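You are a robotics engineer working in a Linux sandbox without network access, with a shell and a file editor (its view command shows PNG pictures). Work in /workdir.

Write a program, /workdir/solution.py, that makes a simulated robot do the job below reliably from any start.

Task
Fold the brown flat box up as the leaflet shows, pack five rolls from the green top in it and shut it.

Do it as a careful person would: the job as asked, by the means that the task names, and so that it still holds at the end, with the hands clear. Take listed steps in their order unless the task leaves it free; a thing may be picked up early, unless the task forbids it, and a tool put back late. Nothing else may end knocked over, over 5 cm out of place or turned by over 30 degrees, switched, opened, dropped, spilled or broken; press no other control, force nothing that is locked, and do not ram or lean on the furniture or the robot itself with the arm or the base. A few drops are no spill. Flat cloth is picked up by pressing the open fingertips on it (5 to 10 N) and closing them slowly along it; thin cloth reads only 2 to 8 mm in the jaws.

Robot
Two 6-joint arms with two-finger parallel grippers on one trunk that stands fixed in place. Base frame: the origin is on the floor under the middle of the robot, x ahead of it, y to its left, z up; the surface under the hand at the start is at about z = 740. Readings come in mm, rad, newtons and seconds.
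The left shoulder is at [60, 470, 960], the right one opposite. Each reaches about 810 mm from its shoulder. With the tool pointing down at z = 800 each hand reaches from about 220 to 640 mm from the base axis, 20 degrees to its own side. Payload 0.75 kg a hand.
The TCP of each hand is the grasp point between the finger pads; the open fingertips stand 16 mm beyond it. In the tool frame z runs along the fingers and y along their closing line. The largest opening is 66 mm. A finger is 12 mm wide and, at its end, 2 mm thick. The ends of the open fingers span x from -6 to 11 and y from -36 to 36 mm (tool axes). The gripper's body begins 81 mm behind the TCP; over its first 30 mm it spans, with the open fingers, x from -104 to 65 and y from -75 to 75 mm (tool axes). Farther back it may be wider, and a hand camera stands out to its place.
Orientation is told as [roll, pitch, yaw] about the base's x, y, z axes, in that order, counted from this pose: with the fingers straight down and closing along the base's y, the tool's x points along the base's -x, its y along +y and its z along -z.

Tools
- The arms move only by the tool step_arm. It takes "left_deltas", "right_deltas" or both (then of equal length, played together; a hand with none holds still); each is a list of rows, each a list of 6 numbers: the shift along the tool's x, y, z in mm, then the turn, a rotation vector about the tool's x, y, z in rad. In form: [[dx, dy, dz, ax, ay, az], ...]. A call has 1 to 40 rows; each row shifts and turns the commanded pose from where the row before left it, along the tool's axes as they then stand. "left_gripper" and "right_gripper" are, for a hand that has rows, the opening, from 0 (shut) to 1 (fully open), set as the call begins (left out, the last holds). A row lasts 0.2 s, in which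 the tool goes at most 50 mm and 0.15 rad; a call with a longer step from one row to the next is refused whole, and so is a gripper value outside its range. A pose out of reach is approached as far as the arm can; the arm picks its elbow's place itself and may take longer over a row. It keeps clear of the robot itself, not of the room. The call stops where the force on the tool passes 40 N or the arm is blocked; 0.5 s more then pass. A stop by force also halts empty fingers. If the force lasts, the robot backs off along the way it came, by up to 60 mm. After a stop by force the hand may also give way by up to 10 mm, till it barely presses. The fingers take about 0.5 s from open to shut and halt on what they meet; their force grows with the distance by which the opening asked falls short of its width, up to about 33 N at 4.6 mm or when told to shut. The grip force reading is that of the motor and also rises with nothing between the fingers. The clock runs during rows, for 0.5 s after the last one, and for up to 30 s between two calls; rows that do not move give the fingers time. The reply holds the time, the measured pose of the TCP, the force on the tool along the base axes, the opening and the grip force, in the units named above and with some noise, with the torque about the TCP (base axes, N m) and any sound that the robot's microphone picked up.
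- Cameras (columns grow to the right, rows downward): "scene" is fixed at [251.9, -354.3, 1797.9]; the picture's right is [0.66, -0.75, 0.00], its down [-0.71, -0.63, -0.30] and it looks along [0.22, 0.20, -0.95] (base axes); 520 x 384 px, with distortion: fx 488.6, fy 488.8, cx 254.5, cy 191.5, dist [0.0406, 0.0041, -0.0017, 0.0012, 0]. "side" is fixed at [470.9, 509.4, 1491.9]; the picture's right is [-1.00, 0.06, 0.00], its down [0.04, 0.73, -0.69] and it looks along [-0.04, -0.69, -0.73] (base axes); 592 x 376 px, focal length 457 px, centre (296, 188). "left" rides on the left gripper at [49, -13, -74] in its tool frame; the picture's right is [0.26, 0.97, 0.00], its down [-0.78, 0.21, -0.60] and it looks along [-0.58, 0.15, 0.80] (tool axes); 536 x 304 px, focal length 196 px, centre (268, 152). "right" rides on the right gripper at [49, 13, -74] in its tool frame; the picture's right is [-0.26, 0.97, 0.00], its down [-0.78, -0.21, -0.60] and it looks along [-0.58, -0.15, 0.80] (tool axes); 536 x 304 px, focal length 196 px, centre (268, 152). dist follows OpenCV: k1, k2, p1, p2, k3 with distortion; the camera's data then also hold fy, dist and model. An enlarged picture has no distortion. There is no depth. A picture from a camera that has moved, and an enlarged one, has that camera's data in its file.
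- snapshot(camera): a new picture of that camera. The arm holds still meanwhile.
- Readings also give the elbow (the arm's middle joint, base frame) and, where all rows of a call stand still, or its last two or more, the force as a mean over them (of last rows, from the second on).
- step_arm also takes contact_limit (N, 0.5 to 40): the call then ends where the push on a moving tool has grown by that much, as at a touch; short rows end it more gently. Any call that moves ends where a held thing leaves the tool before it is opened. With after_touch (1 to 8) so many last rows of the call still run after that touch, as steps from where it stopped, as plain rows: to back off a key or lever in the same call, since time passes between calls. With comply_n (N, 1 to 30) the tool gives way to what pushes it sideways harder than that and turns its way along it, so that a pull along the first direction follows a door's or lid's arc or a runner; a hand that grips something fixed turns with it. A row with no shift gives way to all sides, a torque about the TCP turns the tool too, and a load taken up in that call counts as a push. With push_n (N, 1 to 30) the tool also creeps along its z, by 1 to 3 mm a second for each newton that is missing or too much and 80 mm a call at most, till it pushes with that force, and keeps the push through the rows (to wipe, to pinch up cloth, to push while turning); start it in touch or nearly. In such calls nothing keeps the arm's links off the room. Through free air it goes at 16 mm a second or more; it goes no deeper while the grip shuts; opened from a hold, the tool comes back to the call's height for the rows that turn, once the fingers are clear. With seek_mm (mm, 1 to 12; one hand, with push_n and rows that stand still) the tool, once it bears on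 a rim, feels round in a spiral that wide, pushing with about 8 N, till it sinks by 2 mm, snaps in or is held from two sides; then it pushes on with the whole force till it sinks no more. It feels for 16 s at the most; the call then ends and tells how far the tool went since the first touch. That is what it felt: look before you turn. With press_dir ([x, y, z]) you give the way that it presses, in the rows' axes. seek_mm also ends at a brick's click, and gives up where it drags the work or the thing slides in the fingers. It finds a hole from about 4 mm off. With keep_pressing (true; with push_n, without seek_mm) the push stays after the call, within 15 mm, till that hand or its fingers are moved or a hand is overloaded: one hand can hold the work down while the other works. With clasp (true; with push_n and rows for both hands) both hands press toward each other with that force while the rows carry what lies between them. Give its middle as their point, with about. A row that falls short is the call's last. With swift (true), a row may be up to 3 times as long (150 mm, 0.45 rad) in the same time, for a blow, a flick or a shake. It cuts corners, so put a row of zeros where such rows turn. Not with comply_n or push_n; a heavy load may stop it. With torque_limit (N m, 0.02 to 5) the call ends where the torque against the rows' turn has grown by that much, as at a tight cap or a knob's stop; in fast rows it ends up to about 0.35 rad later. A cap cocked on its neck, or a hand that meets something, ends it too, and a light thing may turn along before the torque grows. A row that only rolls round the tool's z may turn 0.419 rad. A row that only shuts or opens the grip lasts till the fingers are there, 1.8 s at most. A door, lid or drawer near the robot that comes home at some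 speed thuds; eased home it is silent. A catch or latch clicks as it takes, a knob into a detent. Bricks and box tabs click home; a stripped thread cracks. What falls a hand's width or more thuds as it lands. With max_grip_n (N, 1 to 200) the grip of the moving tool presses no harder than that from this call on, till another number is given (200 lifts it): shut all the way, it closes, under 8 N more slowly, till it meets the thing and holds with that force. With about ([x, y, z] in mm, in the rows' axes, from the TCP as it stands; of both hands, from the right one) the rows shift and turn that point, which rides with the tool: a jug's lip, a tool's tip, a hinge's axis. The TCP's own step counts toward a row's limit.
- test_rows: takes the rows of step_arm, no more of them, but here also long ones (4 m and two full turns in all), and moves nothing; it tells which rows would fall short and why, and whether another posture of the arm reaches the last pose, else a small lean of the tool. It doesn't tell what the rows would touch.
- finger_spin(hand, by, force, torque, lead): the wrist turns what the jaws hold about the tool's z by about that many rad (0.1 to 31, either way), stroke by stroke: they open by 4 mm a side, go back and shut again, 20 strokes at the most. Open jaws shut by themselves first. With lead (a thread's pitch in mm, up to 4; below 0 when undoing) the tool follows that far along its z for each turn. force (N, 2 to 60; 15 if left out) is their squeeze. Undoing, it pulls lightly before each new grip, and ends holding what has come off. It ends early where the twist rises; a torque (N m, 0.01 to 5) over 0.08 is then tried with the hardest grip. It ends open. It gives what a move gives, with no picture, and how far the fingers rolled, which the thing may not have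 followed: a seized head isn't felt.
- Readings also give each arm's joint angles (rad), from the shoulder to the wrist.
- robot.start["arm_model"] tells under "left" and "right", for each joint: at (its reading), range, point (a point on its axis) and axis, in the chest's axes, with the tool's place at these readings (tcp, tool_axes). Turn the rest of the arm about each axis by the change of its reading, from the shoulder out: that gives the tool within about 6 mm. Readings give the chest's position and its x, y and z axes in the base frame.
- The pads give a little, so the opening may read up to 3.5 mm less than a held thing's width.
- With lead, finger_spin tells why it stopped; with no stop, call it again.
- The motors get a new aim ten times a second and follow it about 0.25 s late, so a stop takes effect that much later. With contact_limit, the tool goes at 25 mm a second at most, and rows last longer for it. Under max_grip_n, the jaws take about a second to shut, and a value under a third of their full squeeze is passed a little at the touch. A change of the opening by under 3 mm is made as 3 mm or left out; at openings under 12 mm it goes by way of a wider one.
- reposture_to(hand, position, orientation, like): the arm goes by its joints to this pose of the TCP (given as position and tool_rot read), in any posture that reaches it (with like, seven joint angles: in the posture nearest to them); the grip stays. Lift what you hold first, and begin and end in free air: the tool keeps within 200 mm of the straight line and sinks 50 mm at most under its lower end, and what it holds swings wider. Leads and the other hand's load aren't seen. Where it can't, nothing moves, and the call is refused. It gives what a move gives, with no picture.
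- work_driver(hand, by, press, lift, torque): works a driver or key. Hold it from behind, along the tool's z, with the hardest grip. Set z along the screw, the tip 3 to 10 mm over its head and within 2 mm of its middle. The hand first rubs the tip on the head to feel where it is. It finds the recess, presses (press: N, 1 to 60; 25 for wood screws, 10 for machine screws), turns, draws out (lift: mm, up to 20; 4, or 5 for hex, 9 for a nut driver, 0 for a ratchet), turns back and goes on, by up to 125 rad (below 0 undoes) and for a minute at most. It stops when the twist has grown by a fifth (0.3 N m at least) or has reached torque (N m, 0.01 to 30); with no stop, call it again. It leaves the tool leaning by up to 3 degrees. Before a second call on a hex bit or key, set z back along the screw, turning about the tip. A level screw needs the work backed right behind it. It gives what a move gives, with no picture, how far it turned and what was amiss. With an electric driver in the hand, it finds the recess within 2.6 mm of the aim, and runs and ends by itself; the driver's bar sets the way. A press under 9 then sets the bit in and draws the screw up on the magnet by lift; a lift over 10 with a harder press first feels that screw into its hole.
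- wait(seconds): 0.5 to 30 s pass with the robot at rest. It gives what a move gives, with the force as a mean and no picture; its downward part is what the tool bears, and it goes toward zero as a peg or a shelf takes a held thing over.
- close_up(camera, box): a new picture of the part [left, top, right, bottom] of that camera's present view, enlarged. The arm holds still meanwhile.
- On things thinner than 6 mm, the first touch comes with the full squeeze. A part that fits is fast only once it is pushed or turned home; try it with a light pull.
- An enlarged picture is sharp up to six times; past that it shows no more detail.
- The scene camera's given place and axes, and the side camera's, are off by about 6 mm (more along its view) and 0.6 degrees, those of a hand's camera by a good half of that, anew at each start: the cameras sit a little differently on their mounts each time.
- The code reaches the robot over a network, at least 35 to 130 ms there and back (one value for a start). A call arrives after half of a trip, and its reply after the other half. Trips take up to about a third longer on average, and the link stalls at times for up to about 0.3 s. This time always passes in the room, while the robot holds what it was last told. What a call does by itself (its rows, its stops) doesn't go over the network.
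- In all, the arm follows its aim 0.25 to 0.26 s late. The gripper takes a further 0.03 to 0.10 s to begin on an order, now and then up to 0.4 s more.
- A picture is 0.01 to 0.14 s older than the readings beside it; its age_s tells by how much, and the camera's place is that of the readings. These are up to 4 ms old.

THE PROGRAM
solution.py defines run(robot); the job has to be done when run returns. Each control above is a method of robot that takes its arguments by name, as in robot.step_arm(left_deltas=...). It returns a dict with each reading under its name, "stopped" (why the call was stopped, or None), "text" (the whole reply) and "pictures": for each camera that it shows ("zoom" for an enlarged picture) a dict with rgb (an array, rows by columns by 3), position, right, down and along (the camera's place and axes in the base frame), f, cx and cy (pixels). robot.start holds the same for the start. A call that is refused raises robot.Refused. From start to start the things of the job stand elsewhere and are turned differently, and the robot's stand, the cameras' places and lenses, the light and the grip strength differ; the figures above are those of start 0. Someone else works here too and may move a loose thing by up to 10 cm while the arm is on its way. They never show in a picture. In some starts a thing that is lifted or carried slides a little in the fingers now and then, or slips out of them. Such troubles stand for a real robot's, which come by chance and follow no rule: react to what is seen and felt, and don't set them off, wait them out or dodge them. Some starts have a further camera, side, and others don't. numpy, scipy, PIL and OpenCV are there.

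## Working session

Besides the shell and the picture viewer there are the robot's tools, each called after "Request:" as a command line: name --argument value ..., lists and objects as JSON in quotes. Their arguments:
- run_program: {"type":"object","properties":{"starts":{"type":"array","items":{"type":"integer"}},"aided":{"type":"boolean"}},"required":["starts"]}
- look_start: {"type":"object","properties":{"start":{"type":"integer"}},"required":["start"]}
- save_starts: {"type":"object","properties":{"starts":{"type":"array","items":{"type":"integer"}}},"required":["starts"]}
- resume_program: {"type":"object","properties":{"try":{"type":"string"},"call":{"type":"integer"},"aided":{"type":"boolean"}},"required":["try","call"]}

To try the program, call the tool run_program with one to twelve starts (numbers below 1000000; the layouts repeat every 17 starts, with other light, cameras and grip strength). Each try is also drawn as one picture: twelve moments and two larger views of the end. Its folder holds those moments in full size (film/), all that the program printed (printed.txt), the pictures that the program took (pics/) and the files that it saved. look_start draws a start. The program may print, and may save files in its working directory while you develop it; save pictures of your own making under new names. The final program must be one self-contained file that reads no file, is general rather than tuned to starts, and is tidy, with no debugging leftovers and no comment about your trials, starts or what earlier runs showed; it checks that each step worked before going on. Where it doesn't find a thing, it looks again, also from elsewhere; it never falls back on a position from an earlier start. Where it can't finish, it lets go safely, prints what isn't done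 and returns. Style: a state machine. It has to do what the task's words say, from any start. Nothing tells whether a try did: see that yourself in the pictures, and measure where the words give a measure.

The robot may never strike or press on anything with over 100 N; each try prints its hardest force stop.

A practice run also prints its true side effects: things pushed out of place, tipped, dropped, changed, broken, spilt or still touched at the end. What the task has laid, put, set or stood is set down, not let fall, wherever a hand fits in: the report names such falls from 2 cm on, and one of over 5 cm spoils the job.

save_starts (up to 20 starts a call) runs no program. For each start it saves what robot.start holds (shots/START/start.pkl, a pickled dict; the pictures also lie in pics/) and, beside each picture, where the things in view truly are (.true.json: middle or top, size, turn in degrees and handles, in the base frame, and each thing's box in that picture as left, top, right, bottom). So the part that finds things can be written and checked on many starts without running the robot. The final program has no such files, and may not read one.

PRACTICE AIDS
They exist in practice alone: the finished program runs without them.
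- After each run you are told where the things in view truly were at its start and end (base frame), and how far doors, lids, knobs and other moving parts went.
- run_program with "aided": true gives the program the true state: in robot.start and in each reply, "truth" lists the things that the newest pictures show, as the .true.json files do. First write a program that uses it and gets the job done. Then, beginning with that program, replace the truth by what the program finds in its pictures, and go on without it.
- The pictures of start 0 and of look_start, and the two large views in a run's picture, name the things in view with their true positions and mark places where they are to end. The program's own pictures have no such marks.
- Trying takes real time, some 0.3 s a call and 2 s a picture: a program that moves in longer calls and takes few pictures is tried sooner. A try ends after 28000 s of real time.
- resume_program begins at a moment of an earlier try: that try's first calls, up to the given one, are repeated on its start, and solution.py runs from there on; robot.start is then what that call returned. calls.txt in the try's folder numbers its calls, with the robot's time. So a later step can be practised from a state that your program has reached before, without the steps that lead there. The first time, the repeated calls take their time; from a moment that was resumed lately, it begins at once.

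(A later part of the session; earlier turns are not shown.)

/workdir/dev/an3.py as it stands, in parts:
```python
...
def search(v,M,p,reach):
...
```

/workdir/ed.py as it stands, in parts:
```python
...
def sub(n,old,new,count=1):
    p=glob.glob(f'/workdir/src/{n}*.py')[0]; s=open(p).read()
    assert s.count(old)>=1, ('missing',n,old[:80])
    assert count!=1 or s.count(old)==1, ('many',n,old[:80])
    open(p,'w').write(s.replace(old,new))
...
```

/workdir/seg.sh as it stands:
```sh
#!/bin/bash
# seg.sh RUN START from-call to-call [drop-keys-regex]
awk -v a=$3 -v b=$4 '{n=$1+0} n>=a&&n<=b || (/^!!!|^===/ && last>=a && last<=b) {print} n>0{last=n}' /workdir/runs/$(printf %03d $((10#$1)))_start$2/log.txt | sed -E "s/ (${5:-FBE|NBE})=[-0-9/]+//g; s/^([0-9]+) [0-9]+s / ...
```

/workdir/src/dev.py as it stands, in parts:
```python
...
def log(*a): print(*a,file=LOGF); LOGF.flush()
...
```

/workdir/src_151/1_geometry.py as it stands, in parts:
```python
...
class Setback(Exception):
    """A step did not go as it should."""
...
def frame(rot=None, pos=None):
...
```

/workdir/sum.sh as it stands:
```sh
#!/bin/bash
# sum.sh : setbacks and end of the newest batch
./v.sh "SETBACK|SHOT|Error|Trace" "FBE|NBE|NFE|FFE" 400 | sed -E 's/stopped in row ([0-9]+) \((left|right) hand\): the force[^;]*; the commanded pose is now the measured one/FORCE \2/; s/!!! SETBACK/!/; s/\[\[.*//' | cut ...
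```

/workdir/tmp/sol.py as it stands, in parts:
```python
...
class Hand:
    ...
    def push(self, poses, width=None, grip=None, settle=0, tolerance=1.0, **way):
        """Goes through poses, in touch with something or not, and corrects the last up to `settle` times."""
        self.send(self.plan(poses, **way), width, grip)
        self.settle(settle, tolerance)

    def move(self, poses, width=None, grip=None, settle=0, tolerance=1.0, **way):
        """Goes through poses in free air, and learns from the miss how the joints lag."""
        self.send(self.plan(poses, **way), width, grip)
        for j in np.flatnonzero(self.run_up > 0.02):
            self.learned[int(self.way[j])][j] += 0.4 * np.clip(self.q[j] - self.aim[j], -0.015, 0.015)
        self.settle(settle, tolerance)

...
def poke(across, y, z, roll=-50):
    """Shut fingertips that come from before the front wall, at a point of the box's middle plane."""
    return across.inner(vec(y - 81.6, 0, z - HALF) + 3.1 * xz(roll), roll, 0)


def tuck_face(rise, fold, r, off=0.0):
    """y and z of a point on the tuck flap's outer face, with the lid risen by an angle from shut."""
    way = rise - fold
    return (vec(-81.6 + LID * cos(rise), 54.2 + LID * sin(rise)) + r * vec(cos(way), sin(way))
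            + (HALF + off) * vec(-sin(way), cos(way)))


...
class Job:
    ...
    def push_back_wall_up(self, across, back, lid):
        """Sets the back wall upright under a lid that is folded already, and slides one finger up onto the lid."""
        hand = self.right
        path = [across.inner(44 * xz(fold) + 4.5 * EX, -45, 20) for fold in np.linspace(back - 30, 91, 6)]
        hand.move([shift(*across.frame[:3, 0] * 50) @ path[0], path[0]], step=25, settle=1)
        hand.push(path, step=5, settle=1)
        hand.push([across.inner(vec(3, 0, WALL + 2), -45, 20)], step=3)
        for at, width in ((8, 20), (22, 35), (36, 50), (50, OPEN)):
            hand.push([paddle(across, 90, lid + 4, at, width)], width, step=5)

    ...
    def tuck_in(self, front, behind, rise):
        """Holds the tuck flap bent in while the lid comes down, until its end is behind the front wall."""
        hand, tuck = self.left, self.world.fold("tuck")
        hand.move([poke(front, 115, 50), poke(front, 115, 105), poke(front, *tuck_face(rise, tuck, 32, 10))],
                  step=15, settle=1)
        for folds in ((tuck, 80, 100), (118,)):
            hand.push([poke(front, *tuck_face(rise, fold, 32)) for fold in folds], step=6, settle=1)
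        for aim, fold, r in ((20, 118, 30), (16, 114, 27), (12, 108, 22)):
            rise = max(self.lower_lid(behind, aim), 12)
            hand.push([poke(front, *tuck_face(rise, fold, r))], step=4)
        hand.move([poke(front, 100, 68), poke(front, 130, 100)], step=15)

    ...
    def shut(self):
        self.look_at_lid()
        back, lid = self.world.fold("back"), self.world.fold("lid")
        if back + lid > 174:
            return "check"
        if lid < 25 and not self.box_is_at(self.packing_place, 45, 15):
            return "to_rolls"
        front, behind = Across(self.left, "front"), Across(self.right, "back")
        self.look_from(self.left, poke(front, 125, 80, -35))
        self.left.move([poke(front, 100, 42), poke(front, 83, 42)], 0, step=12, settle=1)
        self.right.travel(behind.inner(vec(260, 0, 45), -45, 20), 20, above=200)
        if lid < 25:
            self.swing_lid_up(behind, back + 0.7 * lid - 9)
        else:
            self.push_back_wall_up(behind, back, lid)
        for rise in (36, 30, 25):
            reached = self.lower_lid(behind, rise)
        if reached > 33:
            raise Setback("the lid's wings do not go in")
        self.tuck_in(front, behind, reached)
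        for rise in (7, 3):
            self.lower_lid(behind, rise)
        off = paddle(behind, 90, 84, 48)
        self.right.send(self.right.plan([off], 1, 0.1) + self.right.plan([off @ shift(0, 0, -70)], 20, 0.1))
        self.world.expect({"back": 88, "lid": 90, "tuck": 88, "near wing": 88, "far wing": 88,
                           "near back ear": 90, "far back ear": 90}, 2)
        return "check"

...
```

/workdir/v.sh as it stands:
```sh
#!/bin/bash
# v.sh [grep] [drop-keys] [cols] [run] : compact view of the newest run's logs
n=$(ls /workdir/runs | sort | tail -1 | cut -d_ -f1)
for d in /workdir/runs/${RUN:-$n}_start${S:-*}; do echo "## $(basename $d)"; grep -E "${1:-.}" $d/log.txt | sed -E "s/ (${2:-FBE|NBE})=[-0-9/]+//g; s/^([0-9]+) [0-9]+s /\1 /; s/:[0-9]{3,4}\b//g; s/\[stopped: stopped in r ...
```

Request:
resume_program --try "152_start421" --call 752 --aided true

```text
start 421: the program ran to its end; ended at 1567 s after 227 calls; force stops 4, the hardest at 40 N; side effects: none; picture: runs/154_start421/film.png
truly, at the start (base frame, mm): brown flat box middle [479.0, -197.0, 741.0], turned 167.0 degrees; roll middle [503.0, 82.0, 750.0], turned 87.0 degrees; brown flat box inside top [478.0, -199.0, 743.0], turned 167.0 degrees; roll middle [321.0, 63.0, 750.0], turned -100.0 degrees; roll middle [521.0, 210.0, 750.0], turned 50.0 degrees; roll middle [374.0, 165.0, 750.0], turned -63.0 degrees; roll middle [406.0, 54.0, 750.0], turned 21.0 degrees; brown flat box right side middle [349.0, -168.0, 741.0], turned to 0.0 degrees (shut 90.0, open 0.0); brown flat box right front ear middle [372.0, -63.0, 741.0], turned to -0.0 degrees (shut 90.0, open 0.0); brown flat box right back ear middle [325.0, -273.0, 741.0], turned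 to 0.0 degrees (shut 90.0, open 0.0); brown flat box front wall middle [502.0, -92.0, 741.0], turned to -0.0 degrees (shut 90.0, open 0.0); brown flat box wall top middle [509.0, -62.0, 741.0], turned to -0.0 degrees (shut 90.0, open 0.0); brown flat box inner wall middle [515.0, -34.0, 741.0], turned to -0.0 degrees (shut 90.0, open 0.0); brown flat box back wall middle [455.0, -303.0, 741.0], turned to -0.0 degrees (shut 90.0, open 0.0); brown flat box right lid wing middle [312.0, -380.0, 741.0], turned to 0.0 degrees (shut 90.0, open 0.0); brown flat box left side middle [609.0, -226.0, 741.0], turned to 0.0 degrees (shut 90.0, open 0.0)
truly, at the end (base frame, mm): brown flat box middle [399.0, 26.0, 741.0], turned 179.0 degrees; roll middle [402.0, 26.0, 753.0], turned -21.0 degrees; brown flat box inside top [399.0, 24.0, 743.0], turned 179.0 degrees; roll middle [450.0, -19.0, 753.0], turned 38.0 degrees; roll middle [353.0, 66.0, 753.0], turned -131.0 degrees; roll middle [353.0, -16.0, 753.0], turned -20.0 degrees; roll middle [453.0, 68.0, 753.0], turned -6.0 degrees; brown flat box wall top middle [400.0, 104.0, 795.0], turned to 87.9 degrees (shut 90.0, open 0.0); brown flat box front wall middle [400.0, 108.0, 768.0], turned to 89.5 degrees (shut 90.0, open 0.0); brown flat box inner wall middle [400.0, 100.0, 769.0], turned to 91.3 degrees (shut 90.0, open 0.0); brown flat box left front ear middle [477.0, 103.0, 768.0], turned to 89.6 degrees (shut 90.0, open 0.0); brown flat box right front ear middle [322.0, 105.0, 768.0], turned to 89.6 degrees (shut 90.0, open 0.0); brown flat box back wall middle [398.0, -73.0, 761.0], turned to 48.5 degrees (shut 90.0, open 0.0); brown flat box lid middle [398.0, -79.0, 857.0], turned to 50.2 degrees (shut 90.0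, open 0.0); brown flat box left back ear middle [476.0, -54.0, 768.0], turned to 88.6 degrees (shut 90.0, open 0.0); brown flat box left side middle [506.0, 25.0, 768.0], turned to 89.4 degrees (shut 90.0, open 0.0)
truly, parts that move: brown flat box right side turns from 90 (shut) to 0 (open) degrees: 0 at the start, 0 to 140 on the way, 89.4 at the end; brown flat box right front ear turns from 90 (shut) to 0 (open) degrees: -0 at the start, -11 to 166.6 on the way, 89.6 at the end; brown flat box right back ear turns from 90 (shut) to 0 (open) degrees: 0 at the start, -11 to 172 on the way, 88.5 at the end; brown flat box front wall turns from 90 (shut) to 0 (open) degrees: -0 at the start, -1.1 to 90.6 on the way, 89.5 at the end; brown flat box wall top turns from 90 (shut) to 0 (open) degrees: -0 at the start, -0 to 98.5 on the way, 87.9 at the end; brown flat box inner wall turns from 90 (shut) to 0 (open) degrees: -0 at the start, -1.4 to 110.3 on the way, 91.3 at the end; brown flat box back wall turns from 90 (shut) to 0 (open) degrees: -0 at the start, -0.2 to 90.5 on the way, 48.5 at the end; brown flat box right lid wing turns from 90 (shut) to 0 (open) degrees: 0 at the start, 0 to 165.7 on the way, 92.5 at the end
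```

```bash
cd /workdir && ./sum.sh; ./seg.sh 154 421 752 990 "FBE|NBE|FFE|NFE|FS|NS|front|inner|rim" 150 | awk 'NR<=400' | grep -v "set_down\|^[0-9]* carry L1 " | cut -c1-150 | head -215
```

```text
## 154_start421
SHOT before back=28 FS=90 front=90 inner=88 NS=90 rim=91 box 401 61 0 
! check the lid does not stay shut check
! shut FORCE right send <- move <- push_back_wall_up <- shut
! shut FORCE right send <- move <- push_back_wall_up <- shut
! shut FORCE right send <- move <- push_back_wall_up <- shut
! shut FORCE right send <- move <- push_back_wall_up <- shut
SHOT end back=48 FS=89 front=90 inner=91 lid=50 rim=88 box 399 26 -1 
753 rolls_in_box L14 tip -40,85,126 miss -0,0,1 w66 g0 F6,-5,-4 | box 401 61 0 
754 SEE left rolls_in_box ok clash 0.01 0.2s box 397 61 0.2 err [-4.3 -0.3  0.2]
755 carry L8 tip 104,155,66 miss -1,-1,3 w66 g0 F1,-2,5 | back=28 box 401 61 0 
757 carry L2 tip 119,150,28 miss -3,3,-1 w66 g0 F-9,6,4 | back=28 box 401 61 0 
759 carry L2 tip 123,147,7 miss 1,0,-1 w66 g0 F-7,4,4 | back=28 box 401 61 0 
760 carry L2 tip 124,146,7 miss 2,-1,-1 w52 g32 F-3,2,5 | back=28 box 401 61 0 
761 carry L10 tip 122,147,66 miss -0,-0,-1 w52 g33 F-5,3,3 | back=28 box 401 61 0 
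762 carry L9 tip 163,9,30 miss 1,-1,-4 w52 g33 F3,-2,3 | back=28 FW=93 box 401 61 0 
768 carry L8 tip 172,153,68 miss 2,-1,2 w66 g0 F4,-2,3 | back=28 box 401 61 0 
770 carry L2 tip 183,148,28 miss -1,-0,-1 w66 g0 F-4,2,4 | back=28 box 401 61 0 
771 carry L2 tip 180,149,3 miss -4,2,-4 w66 g0 F-13,6,4 | back=28 box 401 61 0 
773 carry L2 tip 189,145,13 miss 5,-3,6 w52 g33 F10,-6,0 | back=28 box 401 61 0 
774 carry L9 tip 185,147,67 miss 0,-1,-0 w52 g33 F3,-1,4 | back=28 box 401 61 0 
775 carry L10 tip 165,84,37 miss -1,-1,-3 w52 g33 F5,-2,4 | back=28 FW=93 box 401 61 0 
781 park L16 tip -102,367,242 miss -4,-2,-2 w66 g0 F9,-2,2 | box 401 61 0 
783 views_of_top L14 tip 103,168,222 miss -1,-1,2 w66 g0 F-15,8,-4 | back=28 box 401 61 0 
=== MARK pack.785 real 24
786 rolls_in_box L14 tip -39,86,124 miss 1,1,-1 w66 g0 F10,-9,-2 | box 401 61 0 
787 SEE left rolls_in_box ok clash 0.01 0.2s box 397 61 0.2 err [-4.3 -0.1  0.2]
788 carry L8 tip -54,156,69 miss 4,2,3 w66 g0 F1,0,4 | box 401 61 0 
790 carry L2 tip -45,151,29 miss 1,3,0 w66 g0 F-3,3,4 | box 401 61 0 
792 carry L2 tip -44,150,8 miss 1,2,1 w66 g0 F2,-2,4 | box 401 61 0 
794 carry L2 tip -47,150,5 miss -2,2,-2 w52 g33 F-4,4,4 | back=28 box 401 61 0 
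795 lift_over_wall L14 tip 28,146,33 miss -1,2,-1 w52 g33 F-10,6,1 | box 401 61 0 
797 lift_over_wall L8 tip 47,-41,30 miss -1,3,-4 w52 g33 F-14,15,2 | back=28 FW=93 box 401 61 0 
798 lift_over_wall L1 tip 51,-45,35 miss 3,-2,-0 w52 g32 F9,-9,-5 | back=28 FW=93 box 401 61 0 
803 rolls_in_box L8 tip -38,84,124 miss 2,-1,-1 w66 g0 F10,-10,-3 | box 401 61 0 
804 SEE left rolls_in_box ok clash 0.01 0.2s box 397 60 0.2 err [-4.3 -0.5  0.2]
805 carry L14 tip 145,89,65 miss -2,-1,-1 w66 g0 F-8,5,3 | back=28 box 401 61 0 
807 carry L2 tip 160,88,26 miss -0,0,-3 w66 g0 F-16,11,2 | back=28 box 401 61 0 
810 carry L2 tip 160,89,6 miss -0,1,-1 w66 g0 F-14,9,3 | back=28 box 401 61 0 
811 carry L2 tip 161,87,6 miss 1,0,-1 w53 g33 F-3,2,4 | back=28 box 401 61 0 
812 pass_side_wall L9 tip 170,145,34 miss 2,-1,0 w53 g33 F21,-12,-5 | back=28 box 401 61 0 
813 lift_over_wall L14 tip -28,147,34 miss 1,2,-2 w53 g33 F10,-6,-6 | box 401 61 0 
815 lift_over_wall L8 tip -48,-42,36 miss 0,2,0 w53 g33 F-8,13,2 | back=28 NW=93 box 401 61 0 
820 rolls_in_box L8 tip -43,86,123 miss -3,1,-2 w66 g0 F8,-8,-4 | box 401 61 0 
821 SEE left rolls_in_box ok clash 0.01 0.2s box 397 61 0.2 err [-4.1 -0.4  0.2]
822 carry L14 tip 143,13,63 miss -0,2,1 w66 g0 F2,-2,4 | back=28 FW=93 box 401 61 0 
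824 carry L2 tip 160,10,30 miss -1,1,0 w66 g0 F2,-2,4 | back=28 FW=93 box 401 61 0 
825 carry L2 tip 158,13,3 miss -3,4,-5 w66 g0 F-16,13,5 | back=28 FW=93 box 401 61 0 
827 carry L2 tip 164,6,13 miss 3,-2,6 w52 g34 F20,-17,-1 | back=28 FW=93 box 401 61 0 
828 pass_side_wall L8 tip 170,144,36 miss 1,-1,1 w52 g33 F15,-8,-6 | back=28 box 401 61 0 
829 lift_over_wall L14 tip 30,145,42 miss 1,2,-1 w52 g33 F10,-6,-7 | box 401 61 0 
831 lift_over_wall L7 tip 49,35,49 miss 1,-0,6 w52 g33 F-3,2,-2 | back=28 box 401 61 0 
832 lift_over_wall L1 tip 47,36,43 miss -1,1,-0 w52 g33 F1,-2,5 | back=28 box 401 61 0 
837 rolls_in_box L8 tip -41,87,124 miss -1,2,-1 w66 g0 F10,-8,-3 | box 401 61 0 
838 SEE left rolls_in_box ok clash 0.01 0.2s box 397 61 0.1 err [-4.3 -0.4  0.1]
839 carry L8 tip 11,154,67 miss 0,1,0 w66 g0 F1,-2,4 | box 401 61 0 
841 carry L2 tip 21,151,30 miss -2,3,1 w66 g0 F1,-1,3 | box 401 61 0 
844 carry L2 tip 19,149,6 miss -3,1,-1 w66 g0 F-1,1,4 | box 401 61 0 
846 carry L2 tip 21,148,5 miss -1,0,-2 w53 g34 F-7,4,2 | box 401 61 0 
847 lift_over_wall L14 tip -29,145,33 miss -1,0,-2 w53 g32 F10,-8,-6 | box 401 61 0 
849 lift_over_wall L7 tip -50,39,32 miss -2,2,-2 w53 g33 F10,-11,-6 | back=28 box 401 61 0 
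850 lift_over_wall L1 tip -47,36,35 miss 1,-1,0 w53 g33 F1,-3,-6 | back=28 box 401 61 0 
855 rolls_in_box L8 tip -39,84,126 miss 1,-1,1 w66 g0 F9,-10,-2 | box 401 61 0 
856 SEE left rolls_in_box ok clash 0.01 0.2s box 397 60 0.1 err [-4.5 -0.6  0.1]
857 carry L8 tip -120,158,68 miss 2,0,1 w66 g0 F2,-1,6 | back=28 box 401 61 0 
859 carry L2 tip -111,154,30 miss 1,3,1 w66 g0 F-1,0,5 | back=28 box 401 61 0 
861 carry L2 tip -111,152,7 miss 1,1,0 w66 g0 F2,-0,4 | back=28 box 401 61 0 
862 carry L2 tip -111,153,7 miss 1,2,-0 w52 g34 F-2,2,5 | back=28 box 401 61 0 
863 lift_over_wall L14 tip -1,145,35 miss -1,0,-1 w52 g33 F-9,7,2 | box 401 61 0 
865 lift_over_wall L7 tip -1,-0,33 miss -1,3,-3 w52 g33 F-11,12,2 | back=28 box 401 61 0 
866 lift_over_wall L1 tip -1,-5,35 miss -1,-2,-2 w52 g33 F-11,13,1 | back=28 box 401 61 0 
871 rolls_in_box L14 tip -39,83,127 miss 1,-2,2 w66 g0 F9,-11,-2 | box 401 61 0 
872 SEE left rolls_in_box ok clash 0.01 0.2s box 397 61 0.1 err [-4.5 -0.5  0.1]
=== MARK shut.872 real 87
873 look_at_lid R14 tip -151,-173,202 miss -1,-3,2 w66 g0 F-5,-11,-3 | NW=93 tuck=65 box 401 61 0 
874 SEE right look_at_lid ok clash 0.01 1.5s box 397 60 0.4 err [-4.5 -1.1  0.4]
875 shut L14 tip 2,128,81 miss 2,1,3 w66 g0 F1,-1,4 | NW=93 tuck=65 box 401 61 0 
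876 SEE left shut ok clash 0.01 0.2s box 396 61 0.3 err [-4.5  0.2  0.3]
877 shut L6 tip 3,85,37 miss 3,0,-2 w0 g26 F-7,4,6 | NW=93 box 401 61 0 
878 shut L1 tip 3,84,39 miss 3,-1,-0 w0 g26 F9,-3,-9 | NW=93 box 401 61 0 
879 shut R17 tip 2,-351,38 miss 2,-2,-1 w20 g0 F-9,-1,6 | tuck=65 box 401 61 0 
880 swing_lid_up R5 tip 0,-282,35 miss 0,-1,-2 w20 g0 F-8,-3,5 | FW=93 tuck=65 box 401 61 0 
881 swing_lid_up R24 tip 1,-81,156 miss 1,-3,-3 w66 g0 F-9,-10,2 | FW=93 lid=12 NW=93 tuck=65 box 401 61 0 
882 swing_lid_up R11 tip -1,-65,94 miss -1,-1,1 w66 g0 F1,-0,8 | back=90 lid=35 box 401 60 0 
883 swing_lid_up R1 tip 0,-66,91 miss 0,-2,-1 w66 g0 F-8,-9,6 | back=90 lid=36 box 401 60 0 
884 swing_lid_up R4 tip 0,-66,72 miss 0,3,5 w66 g1 F-4,-4,8 | back=90 lid=46 box 401 60 0 
885 swing_lid_up R1 tip 0,-67,68 miss 0,1,0 w66 g1 F-9,-8,6 | back=90 lid=49 box 401 60 0 
886 lower_lid R3 tip 0,-66,64 miss 0,2,4 w66 g0 F-7,-8,7 | back=90 lid=53 tuck=65 box 401 60 0 
887 lower_lid R1 tip 1,-65,62 miss 1,2,3 w66 g0 F-2,-1,7 | back=90 lid=56 tuck=65 box 401 60 0 
888 lower_lid R2 tip 0,-65,56 miss 0,-0,0 w66 g0 F-7,-7,8 | back=90 lid=62 tuck=65 box 401 60 0 
889 lower_lid R2 tip 0,-63,52 miss 0,-0,-1 w66 g1 F-7,-7,7 | back=90 lid=68 tuck=65 box 401 60 0 
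890 tuck_in L9 tip -0,92,103 miss -0,0,-2 w0 g26 F-8,5,4 | back=90 lid=69 tuck=65 box 401 60 0 
891 tuck_in L1 tip 1,92,105 miss 1,-0,1 w0 g26 F-10,3,3 | back=90 lid=69 tuck=65 box 401 60 0 
892 tuck_in L6 tip 3,71,84 miss 3,2,-1 w0 g25 F-8,6,5 | back=90 lid=72 tuck=87 box 401 60 0 
893 tuck_in L1 tip 3,69,86 miss 3,-1,1 w0 g25 F1,2,-6 | back=89 lid=74 tuck=87 box 401 60 0 
894 tuck_in L2 tip 7,66,84 miss 7,7,-0 w0 g26 F-7,14,8 | back=86 lid=77 tuck=83 box 401 58 0 
895 tuck_in L1 tip 8,66,83 miss 8,6,-0 w0 g26 F-7,18,8 | back=86 lid=77 tuck=83 box 402 58 0 
896 lower_lid R2 tip 1,-64,48 miss 1,-4,-0 w66 g1 F-9,-13,11 | back=86 lid=77 tuck=83 box 402 58 0 
897 tuck_in L2 tip 8,69,77 miss 8,7,-1 w0 g25 F-1,5,7 | back=86 lid=77 tuck=84 box 402 58 0 
898 lower_lid R2 tip 2,-63,48 miss 2,-4,3 w66 g1 F-12,-19,16 | back=86 lid=77 tuck=84 box 402 58 0 
899 lower_lid R1 tip 2,-63,48 miss 2,-4,3 w66 g1 F-13,-16,16 | back=86 lid=77 tuck=84 box 402 58 0 
900 lower_lid R1 tip 2,-63,49 miss 2,-4,3 w66 g1 F-7,-12,19 | back=87 lid=77 tuck=84 box 402 58 0 
901 lower_lid R1 tip 3,-63,49 miss 3,-4,3 w66 g1 F-9,-13,22 | back=87 lid=77 tuck=84 box 402 58 0 
902 tuck_in L1 tip 5,69,80 miss 5,4,1 w0 g26 F9,-3,-7 | back=87 lid=77 tuck=84 box 403 58 0 
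903 lower_lid R2 tip 4,-63,49 miss 4,-4,7 w66 g1 F-6,-11,22 | back=87 lid=76 tuck=85 box 403 58 0 
904 lower_lid R1 tip 4,-62,49 miss 4,-4,6 w66 g1 F-7,-10,29 | back=87 lid=76 tuck=85 box 403 59 0 
905 lower_lid R1 tip 5,-63,48 miss 5,-5,6 w66 g1 F-2,-4,33 | back=86 lid=77 tuck=83 box 403 59 0 
906 lower_lid R1 tip 6,-63,49 miss 6,-5,6 w66 g1 F3,1,34 | back=86 lid=77 tuck=83 box 403 59 0 
907 tuck_in L1 tip 2,68,82 miss 2,1,1 w0 g25 F9,-7,-7 | back=86 lid=77 tuck=83 box 403 59 0 
908 tuck_in L6 tip 1,132,99 miss 1,0,1 w0 g25 F9,-4,-7 | back=87 FW=92 lid=90 tuck=22 box 401 54 1 
909 lower_lid R2 tip 3,-66,37 miss 3,-9,-1 w66 g1 F1,1,27 | back=87 FW=92 lid=90 tuck=18 box 401 54 1 
910 lower_lid R2 tip 3,-66,36 miss 3,-9,2 w66 g1 F-6,-5,32 | back=88 FW=92 lid=91 tuck=4 box 401 54 1 
911 shut R7 tip -2,-109,86 miss -2,-3,-1 w66 g0 F7,5,-8 | back=59 FW=92 lid=55 NW=92 box 400 60 -1 
=== MARK check.911 real 152
912 park R23 tip -103,-661,243 miss -0,-0,-1 w66 g0 F-7,5,-5 | lid=53 tuck=29 box 400 60 -1 
913 check L14 tip -30,150,110 miss -0,0,0 w66 g0 F11,-6,-4 | NW=92 tuck=29 box 400 60 -1 
914 SEE left check ok clash 0.01 1.4s box 396 60 -0.9 err [-3.8  0.5  0.1] tuck=88/29 NW=88/92
!!! SETBACK check the lid does not stay shut check:2081
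915 let_go L2 tip -34,150,110 miss -0,-0,0 w66 g0 F8,-5,-4 | NW=92 tuck=29 box 400 60 -1 
916 let_go L6 tip -39,162,183 miss -1,-0,-1 w66 g0 F0,0,-7 | lid=53 NW=92 tuck=29 box 400 60 -1 
917 park L14 tip -105,369,243 miss -1,1,-1 w66 g0 F9,-1,2 | box 400 60 -1 
918 SEE scene locate ok clash 0.00 0.3s box 393 60 -0.8 err [-6.8  0.2  0.2]
919 SEE scene recover ok clash 0.01 1.4s box 393 60 -0.9 err [-6.5  0.1  0.1]
919 SEE scene recover ok clash 0.01 0.6s box 393 60 -0.9 err [-6.5 -0.   0.1]
=== MARK shut.919 real 165
920 look_at_lid R14 tip -151,-170,200 miss -1,0,0 w66 g0 F-5,-12,-3 | back=52 FW=92 lid=53 NW=92 tuck=29 box 400 60 -1 
921 SEE right look_at_lid ok clash 0.01 1.4s box 395 59 -0.5 err [-4.5 -0.7  0.5] back=52/52 lid=53/53 NW=88/92
922 shut L14 tip 0,127,77 miss 0,-1,-1 w66 g0 F-1,1,4 | NW=92 tuck=29 box 400 60 -1 
923 SEE left shut ok clash 0.01 0.1s box 396 61 -0.9 err [-4.4  0.8  0.1] NW=88/92
924 shut L6 tip 4,84,40 miss 4,-1,0 w0 g25 F-6,6,6 | NW=92 tuck=29 box 400 60 -1 
925 shut L1 tip 4,84,40 miss 4,-1,0 w0 g26 F9,-3,-8 | NW=92 tuck=29 box 400 60 -1 
926 shut R17 tip 1,-349,41 miss 1,-1,2 w20 g0 F-9,-1,5 | box 400 60 -1 
927 push_back_wall_up R9 tip 2,-176,10 miss 2,-42,-1 w19 g0 F6,5,-2 | back=52 lid=53 box 400 60 -1 [force]
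!!! SETBACK shut stopped in row 9 (right hand): the force on the tool passed its limit at 40 N (the readings are from after the stop); the commanded p
929 let_go L2 tip 3,84,41 miss 0,0,0 w30 g0 F-1,1,1 | back=50 lid=52 box 400 50 -1 
930 let_go L5 tip 1,139,93 miss -1,-3,4 w30 g0 F10,-3,-7 | back=50 lid=52 box 400 50 -1 
931 let_go R2 tip 2,-173,13 miss 0,3,4 w30 g0 F-2,2,9 | back=50 lid=52 box 400 50 -1 
932 let_go R6 tip 0,-226,63 miss -1,1,-2 w31 g0 F9,4,-8 | back=50 lid=52 box 400 50 -1 
933 park L15 tip -105,368,244 miss -2,-0,-0 w66 g0 F10,-1,1 | back=50 FW=92 lid=52 NW=92 tuck=29 box 400 50 -1 
934 park R17 tip -86,-662,246 miss 2,-0,2 w66 g0 F-8,5,-4 | box 400 50 -1 
935 SEE scene locate ok clash 0.00 0.2s box 393 50 -0.5 err [-7.2 -0.2  0.5]
936 SEE scene recover ok clash 0.01 1.5s box 393 50 -0.5 err [-6.8 -0.4  0.5]
936 SEE scene recover ok clash 0.00 0.6s box 393 50 -0.5 err [-6.8 -0.5  0.5]
=== MARK shut.936 real 190
937 look_at_lid R14 tip -150,-172,198 miss -0,-2,-2 w66 g0 F-5,-11,-2 | back=50 FW=92 lid=52 NW=92 tuck=29 box 400 50 -1 
938 SEE right look_at_lid ok clash 0.01 1.3s box 395 49 -0.2 err [-4.6 -0.6  0.8] back=50/50 lid=52/52 NW=88/92
939 shut L14 tip -2,126,83 miss -2,-1,5 w66 g0 F-6,4,4 | NW=92 tuck=29 box 400 50 -1 
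940 SEE left shut ok clash 0.01 0.1s box 395 50 -0.6 err [-4.8  0.5  0.4] NW=88/92
941 shut L6 tip -1,86,41 miss -1,1,1 w0 g24 F-7,5,5 | NW=92 tuck=29 box 400 50 -1 
942 shut L1 tip 0,84,41 miss 0,-1,1 w0 g24 F-8,6,5 | NW=92 tuck=29 box 400 50 -1 
943 shut R17 tip 1,-349,40 miss 1,-0,1 w20 g0 F-7,-2,6 | box 400 50 -1 
944 push_back_wall_up R9 tip 4,-177,10 miss 4,-43,1 w19 g0 F7,7,-3 | back=50 lid=52 box 400 49 -1 [force]
!!! SETBACK shut stopped in row 9 (right hand): the force on the tool passed its limit at 40 N (the readings are from after the stop); the commanded p
946 let_go L2 tip 1,84,40 miss -0,-0,-0 w30 g0 F-1,1,-1 | back=49 lid=51 box 400 39 -1 
947 let_go L5 tip -0,138,90 miss -1,-4,2 w30 g0 F9,-4,-8 | back=49 lid=51 box 400 39 -1 
948 let_go R2 tip 4,-174,13 miss 0,3,4 w30 g0 F-2,1,9 | back=49 lid=51 box 400 39 -1 
949 let_go R6 tip 3,-228,64 miss 0,0,-1 w31 g0 F10,5,-7 | back=49 lid=51 box 400 39 -1 
950 park L15 tip -102,382,245 miss 0,3,1 w66 g0 F9,-2,1 | back=49 FW=92 lid=51 NW=92 tuck=29 box 400 39 -1 
951 park R17 tip -92,-651,245 miss -1,0,1 w66 g0 F-7,5,-2 | box 400 39 -1 
952 SEE scene locate ok clash 0.00 0.3s box 393 38 -0.4 err [-7.3 -0.7  0.6]
953 SEE scene recover ok clash 0.01 1.6s box 393 38 -0.4 err [-7.  -0.7  0.6]
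953 SEE scene recover ok clash 0.01 0.6s box 393 38 -0.4 err [-6.9 -0.7  0.6]
=== MARK shut.953 real 214
954 look_at_lid R14 tip -151,-170,197 miss -1,0,-3 w66 g0 F-5,-11,-3 | back=49 FW=92 lid=51 NW=92 tuck=29 box 400 39 -1 
955 SEE right look_at_lid ok clash 0.01 1.8s box 395 38 -0.1 err [-5.  -0.8  0.9] back=48/49 lid=52/51 NW=88/92
956 shut L14 tip -2,127,79 miss -2,-0,1 w66 g0 F-5,3,4 | NW=92 tuck=29 box 400 39 -1 
957 SEE left shut ok clash 0.01 0.1s box 395 39 -0.4 err [-5.4  0.   0.6] NW=88/92
958 shut L6 tip -1,85,38 miss -1,-0,-2 w0 g23 F-8,5,5 | NW=92 tuck=29 box 400 39 -1 
959 shut L1 tip -1,85,38 miss -1,-0,-2 w0 g23 F-1,-0,-7 | NW=92 tuck=29 box 400 39 -1 
960 shut R17 tip -0,-348,41 miss -0,1,2 w20 g0 F-8,0,6 | box 399 38 -1 
961 push_back_wall_up R9 tip 3,-196,9 miss 3,-61,1 w20 g0 F3,2,-0 | back=49 lid=51 box 399 37 -1 [force]
!!! SETBACK shut stopped in row 9 (right hand): the force on the tool passed its limit at 40 N (the readings are from after the stop); the commanded p
963 let_go L2 tip 0,83,40 miss -0,-0,-0 w30 g0 F-1,1,1 | back=49 lid=50 box 399 27 -1 
964 let_go L5 tip -2,138,89 miss -2,-3,1 w30 g0 F9,-5,-8 | back=49 lid=50 box 399 27 -1 
965 let_go R2 tip 3,-193,13 miss 0,3,4 w30 g0 F-2,1,10 | back=49 lid=50 box 399 27 -1 
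966 let_go R6 tip 2,-247,63 miss -1,-0,-2 w31 g0 F9,4,-8 | back=49 lid=50 box 399 27 -1 
967 park L15 tip -102,390,244 miss -2,-0,-0 w66 g0 F10,-3,0 | back=49 FW=92 lid=50 NW=92 tuck=29 box 399 27 -1 
968 park R17 tip -93,-640,244 miss -0,-1,0 w66 g0 F-7,4,-5 | box 399 27 -1 
969 SEE scene locate ok clash 0.01 0.3s box 393 27 -0.2 err [-6.5 -0.5  0.8]
970 SEE scene recover ok clash 0.01 1.8s box 393 26 -0.3 err [-6.2 -0.5  0.7]
970 SEE scene recover ok clash 0.01 0.7s box 393 26 -0.3 err [-6.1 -0.5  0.7]
=== MARK shut.970 real 240
971 look_at_lid R14 tip -149,-172,198 miss 1,-2,-2 w66 g0 F-4,-10,-1 | back=49 FW=92 lid=50 NW=92 tuck=29 box 399 27 -1 
972 SEE right look_at_lid ok clash 0.01 1.7s box 395 25 0.1 err [-4.3 -2.2  1.1] back=50/49 lid=49/50 NW=88/92
973 shut L14 tip -1,126,79 miss -1,-2,1 w66 g0 F-4,3,4 | NW=92 tuck=29 box 399 27 -1 
974 SEE left shut ok clash 0.01 0.1s box 394 27 -0.3 err [-4.6  0.1  0.7] NW=88/92
975 shut L6 tip -0,84,39 miss -0,-1,-0 w0 g24 F-7,6,6 | NW=92 tuck=29 box 399 27 -1 
976 shut R17 tip 3,-350,43 miss 3,-1,4 w20 g0 F-8,-0,5 | box 399 26 -1 
977 push_back_wall_up R9 tip 4,-192,9 miss 4,-58,-0 w20 g0 F4,4,-2 | back=48 lid=50 box 399 26 -1 [force]
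!!! SETBACK shut stopped in row 9 (right hand): the force on the tool passed its limit at 40 N (the readings are from after the stop); the commanded p
```

```bash
cd /workdir && cat > tuck.py <<'E'
import re,glob,sys
for pat in sys.argv[1:]:
  for f in sorted(glob.glob(f'/workdir/runs/{pat}*/log.txt')):
    L=[l for l in open(f) if re.match(r'\d+ \d+s (tuck_in|lower_lid)',l)]
    out=[]; 
    i=next((k for k,l in enumerate(L) if 'tuck_in' in l),None)
    if i is None: continue
    def val(l,k): m=re.search(r'\b'+k+r'=(-?\d+)',l); return m.group(1) if m else '?'
    out.append('lid '+' '.join(val(l,'lid') for l in L[:i]))
    for l in L[i:i+9]:
        m=re.search(r'miss (\S+)',l).group(1).split(',')
        out.append(f"{'T' if 'tuck_in' in l else 'l'}{val(l,'back')}/{val(l,'lid')}/{val(l,'tuck')}"+(f"({m[1]})" if 'tuck_in' in l else ''))
    print(f.split('/')[-2][:3],f.split('/')[-2][9:],' '.join(out))
E
python3 tuck.py 147 150 152 154 | cut -c1-175; sed -n 1,80p src/1_geometry.py | grep -n "tuck\|LID\|WALL\|RIM\|wing" 
```

```text
147 327 lid 53 58 63 65 T90/66/76(-1) T90/66/76(-2) T90/66/95(1) T90/66/97(0) T90/66/112(2) T90/66/116(0) l90/66/116 l89/69/117 T88/74/110(2)
147 328 lid 51 53 60 64 T90/65/66(1) T90/65/66(-0) T90/67/93(1) T90/68/94(1) T90/68/111(3) T90/68/114(1) l90/68/116 l90/68/117 T89/73/108(2)
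147 329 lid 53 58 60 65 T90/66/69(1) T90/66/69(0) T90/69/93(3) T89/69/94(2) T89/70/113(4) T89/70/118(2) l90/69/121 T89/73/113(3) l90/73/114
147 332 lid 52 55 61 67 T90/68/68(1) T89/71/88(2) T88/74/88(0) T86/77/90(5) T86/77/106(1) l86/77/107 T86/79/96(3) l87/81/94 T87/82/93(1)
147 335 lid 53 59 63 65 T90/67/66(0) T90/69/90(2) T88/72/90(0) T86/75/104(3) T86/75/109(1) l86/75/110 T86/76/106(1) l86/78/107 T86/80/99(2)
147 336 lid 52 56 62 68 T90/69/71(0) T90/69/71(-1) T90/71/88(3) T90/72/90(1) T89/73/109(4) T89/72/117(1) l90/72/120 T90/74/111(3) l90/74/110
150 400 lid 51 52 57 63 T90/64/66(2) T90/64/66(-1) T89/68/97(1) T89/68/98(1) T89/68/115(3) T89/68/118(2) l90/67/121 l90/67/121 l90/67/121
150 401 lid 54 60 63 64 T90/64/68(1) T90/64/68(-0) T90/65/95(2) T90/65/96(1) T90/65/112(3) T90/65/117(0) l90/65/118 l89/68/120 l88/70/121
150 403 lid 51 53 59 65 T90/66/62(1) T90/66/62(-0) T90/67/91(3) T90/68/94(0) T86/72/102(4) T86/72/107(1) l86/75/108 T86/76/100(3) l86/78/100
150 404 lid 51 53 59 65 T90/66/67(0) T90/69/94(1) T90/69/97(-0) T89/70/113(3) T89/69/116(2) l90/68/119 T90/72/111(3) l90/72/112 l90/73/112
150 405 lid 52 56 58 64 T90/64/66(0) T90/65/66(-0) T90/67/94(2) T90/67/97(1) T90/67/112(3) T90/67/116(1) l90/67/117 l90/68/118 T88/73/107(4)
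150 406 lid 51 54 60 65 T90/66/68(1) T90/66/68(-1) T90/68/90(2) T90/69/91(0) T89/70/110(3) T89/70/111(2) l89/70/112 T89/73/107(3) l89/74/107
150 407 lid 50 53 60 64 T90/65/65(1) T90/66/65(-1) T90/67/93(2) T90/67/96(0) T90/67/110(3) T90/67/114(0) l90/68/116 T89/73/107(3) l90/74/108
150 408 lid 52 57 59 64 T90/64/68(0) T90/64/68(-1) T90/65/95(2) T90/65/98(-0) T90/65/110(3) T90/65/114(1) l90/65/118 l90/65/118 l87/73/119
150 409 lid 51 52 59 64 T90/64/66(-1) T90/65/66(-1) T90/67/95(3) T90/67/98(0) T90/67/112(4) T90/67/118(-0) l90/67/119 l90/68/121 l90/68/121
150 410 lid 52 58 63 T90/64/70(1) T90/64/70(-1) T90/65/94(2) T90/65/99(-1) T90/65/112(3) T90/65/116(0) l90/65/118 l90/65/119 l88/71/121
150 411 lid 50 53 56 61 T90/62/64(2) T90/62/64(1) T90/65/95(4) T90/66/99(1) T90/66/111(4) T90/66/112(3) l90/66/115 T90/70/110(4) l90/72/110
152 412 lid 51 52 58 62 T90/63/66(0) T90/64/66(-1) T89/67/94(2) T89/67/97(0) T89/68/115(2) T89/67/116(1) l90/66/118 l90/67/119 l90/68/120
152 413 lid 49 54 59 65 T90/66/68(1) T90/66/68(-1) T90/69/93(2) T89/70/95(0) T89/70/112(3) T89/70/115(2) l90/69/118 T89/73/112(2) l90/72/113
152 414 lid 51 57 58 64 T90/64/70(-0) T90/64/70(-1) T90/66/95(3) T90/66/99(1) T90/66/113(3) T90/66/117(1) l90/66/119 l90/67/120 T89/72/112(3)
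152 415 lid 53 58 63 T90/63/65(1) T90/63/65(0) T90/64/100(2) T90/64/102(-0) T90/64/113(2) T90/64/116(0) l90/64/118 l89/67/119 l88/70/120
152 416 lid 50 55 58 63 T90/64/65(0) T90/64/65(-1) T90/66/98(2) T90/66/100(0) T90/66/112(3) T90/66/115(0) l90/66/117 T90/70/111(2) l90/72/111
152 417 lid 54 60 66 T90/66/64(2) T90/67/64(-1) T90/69/89(3) T87/73/89(-0) T86/74/102(4) T86/74/107(2) l86/75/109 l86/75/110 l86/75/111
152 418 lid 52 58 63 64 T90/64/67(-0) T90/64/67(-1) T90/65/96(2) T90/65/97(-0) T90/65/110(3) T90/65/114(1) l90/65/116 l90/66/118 l88/72/119
152 419 lid 52 53 59 63 T90/64/67(1) T90/64/97(2) T90/64/99(-0) T90/64/112(3) T90/64/116(1) l90/64/118 l88/70/118 T86/77/105(3) l86/78/104
152 420 lid 51 53 58 63 T90/64/67(2) T90/64/67(0) T90/65/94(2) T90/65/96(0) T90/65/110(3) T90/65/114(1) l90/68/117 T90/71/111(2) l90/72/111
152 421 lid 53 55 62 68 T90/69/65(-0) T90/69/65(-1) T90/72/87(3) T88/74/87(1) T86/78/91(7) T86/78/102(2) l86/78/103 T86/79/97(2) l87/82/95
152 422 lid 51 53 60 66 T90/67/75(1) T90/67/75(-1) T90/68/94(1) T90/68/96(-0) T90/68/112(2) T90/68/114(1) l90/69/116 T90/70/110(2) l90/71/110
152 423 lid 51 57 62 63 T90/63/54(1) T90/63/54(-0) T88/68/93(1) T88/70/93(1) T86/74/103(3) T86/74/107(2) l86/74/109 T86/75/105(1) l86/76/105
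154 421 lid 53 56 62 68 T90/69/65(0) T90/69/65(-0) T90/72/87(2) T89/74/87(-1) T86/77/83(7) T86/77/83(6) l86/77/83 T86/77/84(7) l86/77/84
```

```bash
cd /workdir && grep -n "FLAP_LENGTH\|^WALL\|^CARD\|LID\b.*=" src/1_geometry.py | head; python3 - <<'E'
from ed import *
sub(6,'''for fold in np.linspace(back - 30, 91, 6)]''','''for fold in np.linspace(max(back - 20, 36), 91, 6)]''')
sub(6,'''        hand.move([poke(front, 115, 50), poke(front, 115, 105), poke(front, *tuck_face(rise, tuck, 32, 10))],
                  step=15, settle=1)
        for folds in ((tuck, 80, 100), (118,)):
            hand.push([poke(front, *tuck_face(rise, fold, 32)) for fold in folds], step=6, settle=1)
        for aim, fold, r in ((20, 118, 30), (16, 114, 27), (12, 108, 22)):
''','''        hand.move([poke(front, 115, 50), poke(front, 115, 105), poke(front, *tuck_face(rise, tuck, 37, 10))],
                  step=15, settle=1)
        for stages in (((tuck, 37), (80, 35), (100, 33)), ((118, 31),)):
            hand.push([poke(front, *tuck_face(rise, fold, r)) for fold, r in stages], step=6, settle=1)
        if (hand.pose - hand.goal)[:3, 3] @ front.frame[:3, 0] > 4.5:
            raise Setback("the tuck flap catches on the rim")
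        for aim, fold, r in ((24, 118, 31), (20, 118, 30), (16, 114, 27), (12, 108, 22)):
''')
sub(6,"for rise in (36, 30, 25):","for rise in (36, 32, 28):")
E
./build.py dev 152/421@shut 152/423@shut 152/417@shut 154/421@shut.919 truth=0 setbacks=2
```

```text
126:CARD, HALF = 2.7, 1.35
127:WALL, RIM, LID = 52.9, 7.0, 153.8
128:FLAP_LENGTH = {"near side": 53.2, "far side": 53.2, "near wing": 44.7, "far wing": 44.7, "tuck": 45.1, "rim": 57.5}
resume 152_start421 shut.836 836
resume 152_start423 shut.785 785
resume 152_start417 shut.880 880
resume 154_start421 shut.919 919
```

Request:
resume_program --try "152_start421" --call 836 --aided true

```text
start 421: the program ran to its end; ended at 1399 s after 49 calls; force stops 0; side effects: none; picture: runs/155_start421/film.png
truly, at the start (base frame, mm): brown flat box middle [479.0, -197.0, 741.0], turned 167.0 degrees; roll middle [503.0, 82.0, 750.0], turned 87.0 degrees; brown flat box inside top [478.0, -199.0, 743.0], turned 167.0 degrees; roll middle [321.0, 63.0, 750.0], turned -100.0 degrees; roll middle [521.0, 210.0, 750.0], turned 50.0 degrees; roll middle [374.0, 165.0, 750.0], turned -63.0 degrees; roll middle [406.0, 54.0, 750.0], turned 21.0 degrees; brown flat box right side middle [349.0, -168.0, 741.0], turned to 0.0 degrees (shut 90.0, open 0.0); brown flat box right front ear middle [372.0, -63.0, 741.0], turned to -0.0 degrees (shut 90.0, open 0.0); brown flat box right back ear middle [325.0, -273.0, 741.0], turned to 0.0 degrees (shut 90.0, open 0.0); brown flat box front wall middle [502.0, -92.0, 741.0], turned to -0.0 degrees (shut 90.0, open 0.0); brown flat box wall top middle [509.0, -62.0, 741.0], turned to -0.0 degrees (shut 90.0, open 0.0); brown flat box inner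 wall middle [515.0, -34.0, 741.0], turned to -0.0 degrees (shut 90.0, open 0.0); brown flat box back wall middle [455.0, -303.0, 741.0], turned to -0.0 degrees (shut 90.0, open 0.0); brown flat box right lid wing middle [312.0, -380.0, 741.0], turned to 0.0 degrees (shut 90.0, open 0.0); brown flat box left side middle [609.0, -226.0, 741.0], turned to 0.0 degrees (shut 90.0, open 0.0)
truly, at the end (base frame, mm): brown flat box middle [401.0, 62.0, 741.0], turned -180.0 degrees; roll middle [405.0, 60.0, 753.0], turned -20.0 degrees; brown flat box inside top [401.0, 60.0, 743.0], turned -180.0 degrees; roll middle [451.0, 99.0, 753.0], turned 39.0 degrees; roll middle [355.0, 100.0, 753.0], turned -135.0 degrees; roll middle [452.0, 19.0, 753.0], turned -10.0 degrees; hinge pin middle [388.0, 622.0, 759.0], turned -90.0 degrees; hinge pin middle [426.0, 622.0, 759.0], turned -90.0 degrees; hinge pin middle [464.0, 622.0, 759.0], turned -90.0 degrees; pin rest middle [445.0, 625.0, 750.0], turned -90.0 degrees; hinge pin middle [502.0, 622.0, 759.0], turned -90.0 degrees; brown flat box wall top middle [401.0, 140.0, 795.0], turned to 88.1 degrees (shut 90.0, open 0.0); brown flat box right front ear middle [324.0, 140.0, 768.0], turned to 89.6 degrees (shut 90.0, open 0.0); brown flat box front wall middle [401.0, 144.0, 768.0], turned to 89.5 degrees (shut 90.0, open 0.0); brown flat box inner wall middle [401.0, 137.0, 769.0], turned to 91.1 degrees (shut 90.0, open 0.0); brown flat box lid flap middle [401.0, 132.0, 767.0], turned to 85.6 degrees (shut 90.0, open 0.0)
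truly, parts that move: brown flat box right side turns from 90 (shut) to 0 (open) degrees: 0 at the start, 0 to 89.6 on the way, 89.6 at the end; brown flat box right front ear turns from 90 (shut) to 0 (open) degrees: -0 at the start, -0 to 89.6 on the way, 89.6 at the end; brown flat box right back ear turns from 90 (shut) to 0 (open) degrees: 0 at the start, 0 to 90 on the way, 89.5 at the end; brown flat box front wall turns from 90 (shut) to 0 (open) degrees: -0 at the start, -0 to 89.5 on the way, 89.5 at the end; brown flat box wall top turns from 90 (shut) to 0 (open) degrees: -0 at the start, -0 to 90.7 on the way, 88.1 at the end; brown flat box inner wall turns from 90 (shut) to 0 (open) degrees: -0 at the start, -0 to 91.1 on the way, 91.1 at the end; brown flat box back wall turns from 90 (shut) to 0 (open) degrees: -0 at the start, -0 to 90.5 on the way, 87.7 at the end; brown flat box right lid wing turns from 90 (shut) to 0 (open) degrees: 0 at the start, 0 to 93.1 on the way, 92.4 at the end
```

Request:
resume_program --try "154_start421" --call 919 --aided true

```text
start 421: the program ran to its end; ended at 1619 s after 122 calls; force stops 2, the hardest at 40 N; side effects: band box lid is still touched; picture: runs/156_start421/film.png
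truly, at the start (base frame, mm): brown flat box middle [479.0, -197.0, 741.0], turned 167.0 degrees; roll middle [503.0, 82.0, 750.0], turned 87.0 degrees; brown flat box inside top [478.0, -199.0, 743.0], turned 167.0 degrees; roll middle [321.0, 63.0, 750.0], turned -100.0 degrees; roll middle [521.0, 210.0, 750.0], turned 50.0 degrees; roll middle [374.0, 165.0, 750.0], turned -63.0 degrees; roll middle [406.0, 54.0, 750.0], turned 21.0 degrees; brown flat box right side middle [349.0, -168.0, 741.0], turned to 0.0 degrees (shut 90.0, open 0.0); brown flat box right front ear middle [372.0, -63.0, 741.0], turned to -0.0 degrees (shut 90.0, open 0.0); brown flat box right back ear middle [325.0, -273.0, 741.0], turned to 0.0 degrees (shut 90.0, open 0.0); brown flat box front wall middle [502.0, -92.0, 741.0], turned to -0.0 degrees (shut 90.0, open 0.0); brown flat box wall top middle [509.0, -62.0, 741.0], turned to -0.0 degrees (shut 90.0, open 0.0); brown flat box inner wall middle [515.0, -34.0, 741.0], turned to -0.0 degrees (shut 90.0, open 0.0); brown flat box back wall middle [455.0, -303.0, 741.0], turned to -0.0 degrees (shut 90.0, open 0.0); brown flat box right lid wing middle [312.0, -380.0, 741.0], turned to 0.0 degrees (shut 90.0, open 0.0); brown flat box left side middle [609.0, -226.0, 741.0], turned to 0.0 degrees (shut 90.0, open 0.0)
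truly, at the end (base frame, mm): brown flat box middle [405.0, 53.0, 741.0], turned -180.0 degrees; roll middle [408.0, 50.0, 753.0], turned -25.0 degrees; brown flat box inside top [405.0, 51.0, 743.0], turned -180.0 degrees; roll middle [457.0, 5.0, 753.0], turned 38.0 degrees; roll middle [359.0, 93.0, 753.0], turned -130.0 degrees; roll middle [358.0, 9.0, 753.0], turned -19.0 degrees; roll middle [460.0, 93.0, 753.0], turned -6.0 degrees; brown flat box wall top middle [405.0, 131.0, 795.0], turned to 87.4 degrees (shut 90.0, open 0.0); brown flat box front wall middle [405.0, 135.0, 768.0], turned to 89.5 degrees (shut 90.0, open 0.0); brown flat box back wall middle [406.0, -31.0, 768.0], turned to 85.5 degrees (shut 90.0, open 0.0); brown flat box inner wall middle [405.0, 127.0, 769.0], turned to 91.8 degrees (shut 90.0, open 0.0); brown flat box lid flap middle [405.0, 131.0, 842.0], turned to 39.4 degrees (shut 90.0, open 0.0); brown flat box lid middle [405.0, 39.0, 822.0], turned to 73.5 degrees (shut 90.0, open 0.0); brown flat box left back ear middle [483.0, -25.0, 768.0], turned to 89.3 degrees (shut 90.0, open 0.0); brown flat box right back ear middle [328.0, -26.0, 768.0], turned to 89.3 degrees (shut 90.0, open 0.0); brown flat box right front ear middle [327.0, 131.0, 768.0], turned to 89.6 degrees (shut 90.0, open 0.0)
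truly, parts that move: brown flat box right side turns from 90 (shut) to 0 (open) degrees: 0 at the start, 0 to 89.5 on the way, 89.2 at the end; brown flat box right front ear turns from 90 (shut) to 0 (open) degrees: -0 at the start, -0 to 89.6 on the way, 89.6 at the end; brown flat box right back ear turns from 90 (shut) to 0 (open) degrees: 0 at the start, 0 to 90 on the way, 89.3 at the end; brown flat box front wall turns from 90 (shut) to 0 (open) degrees: -0 at the start, -0 to 89.5 on the way, 89.5 at the end; brown flat box wall top turns from 90 (shut) to 0 (open) degrees: -0 at the start, -0 to 90.7 on the way, 87.4 at the end; brown flat box inner wall turns from 90 (shut) to 0 (open) degrees: -0 at the start, -0 to 91.8 on the way, 91.8 at the end; brown flat box back wall turns from 90 (shut) to 0 (open) degrees: -0 at the start, -0 to 90.5 on the way, 85.5 at the end; brown flat box right lid wing turns from 90 (shut) to 0 (open) degrees: 0 at the start, 0 to 93.1 on the way, 91.5 at the end
```

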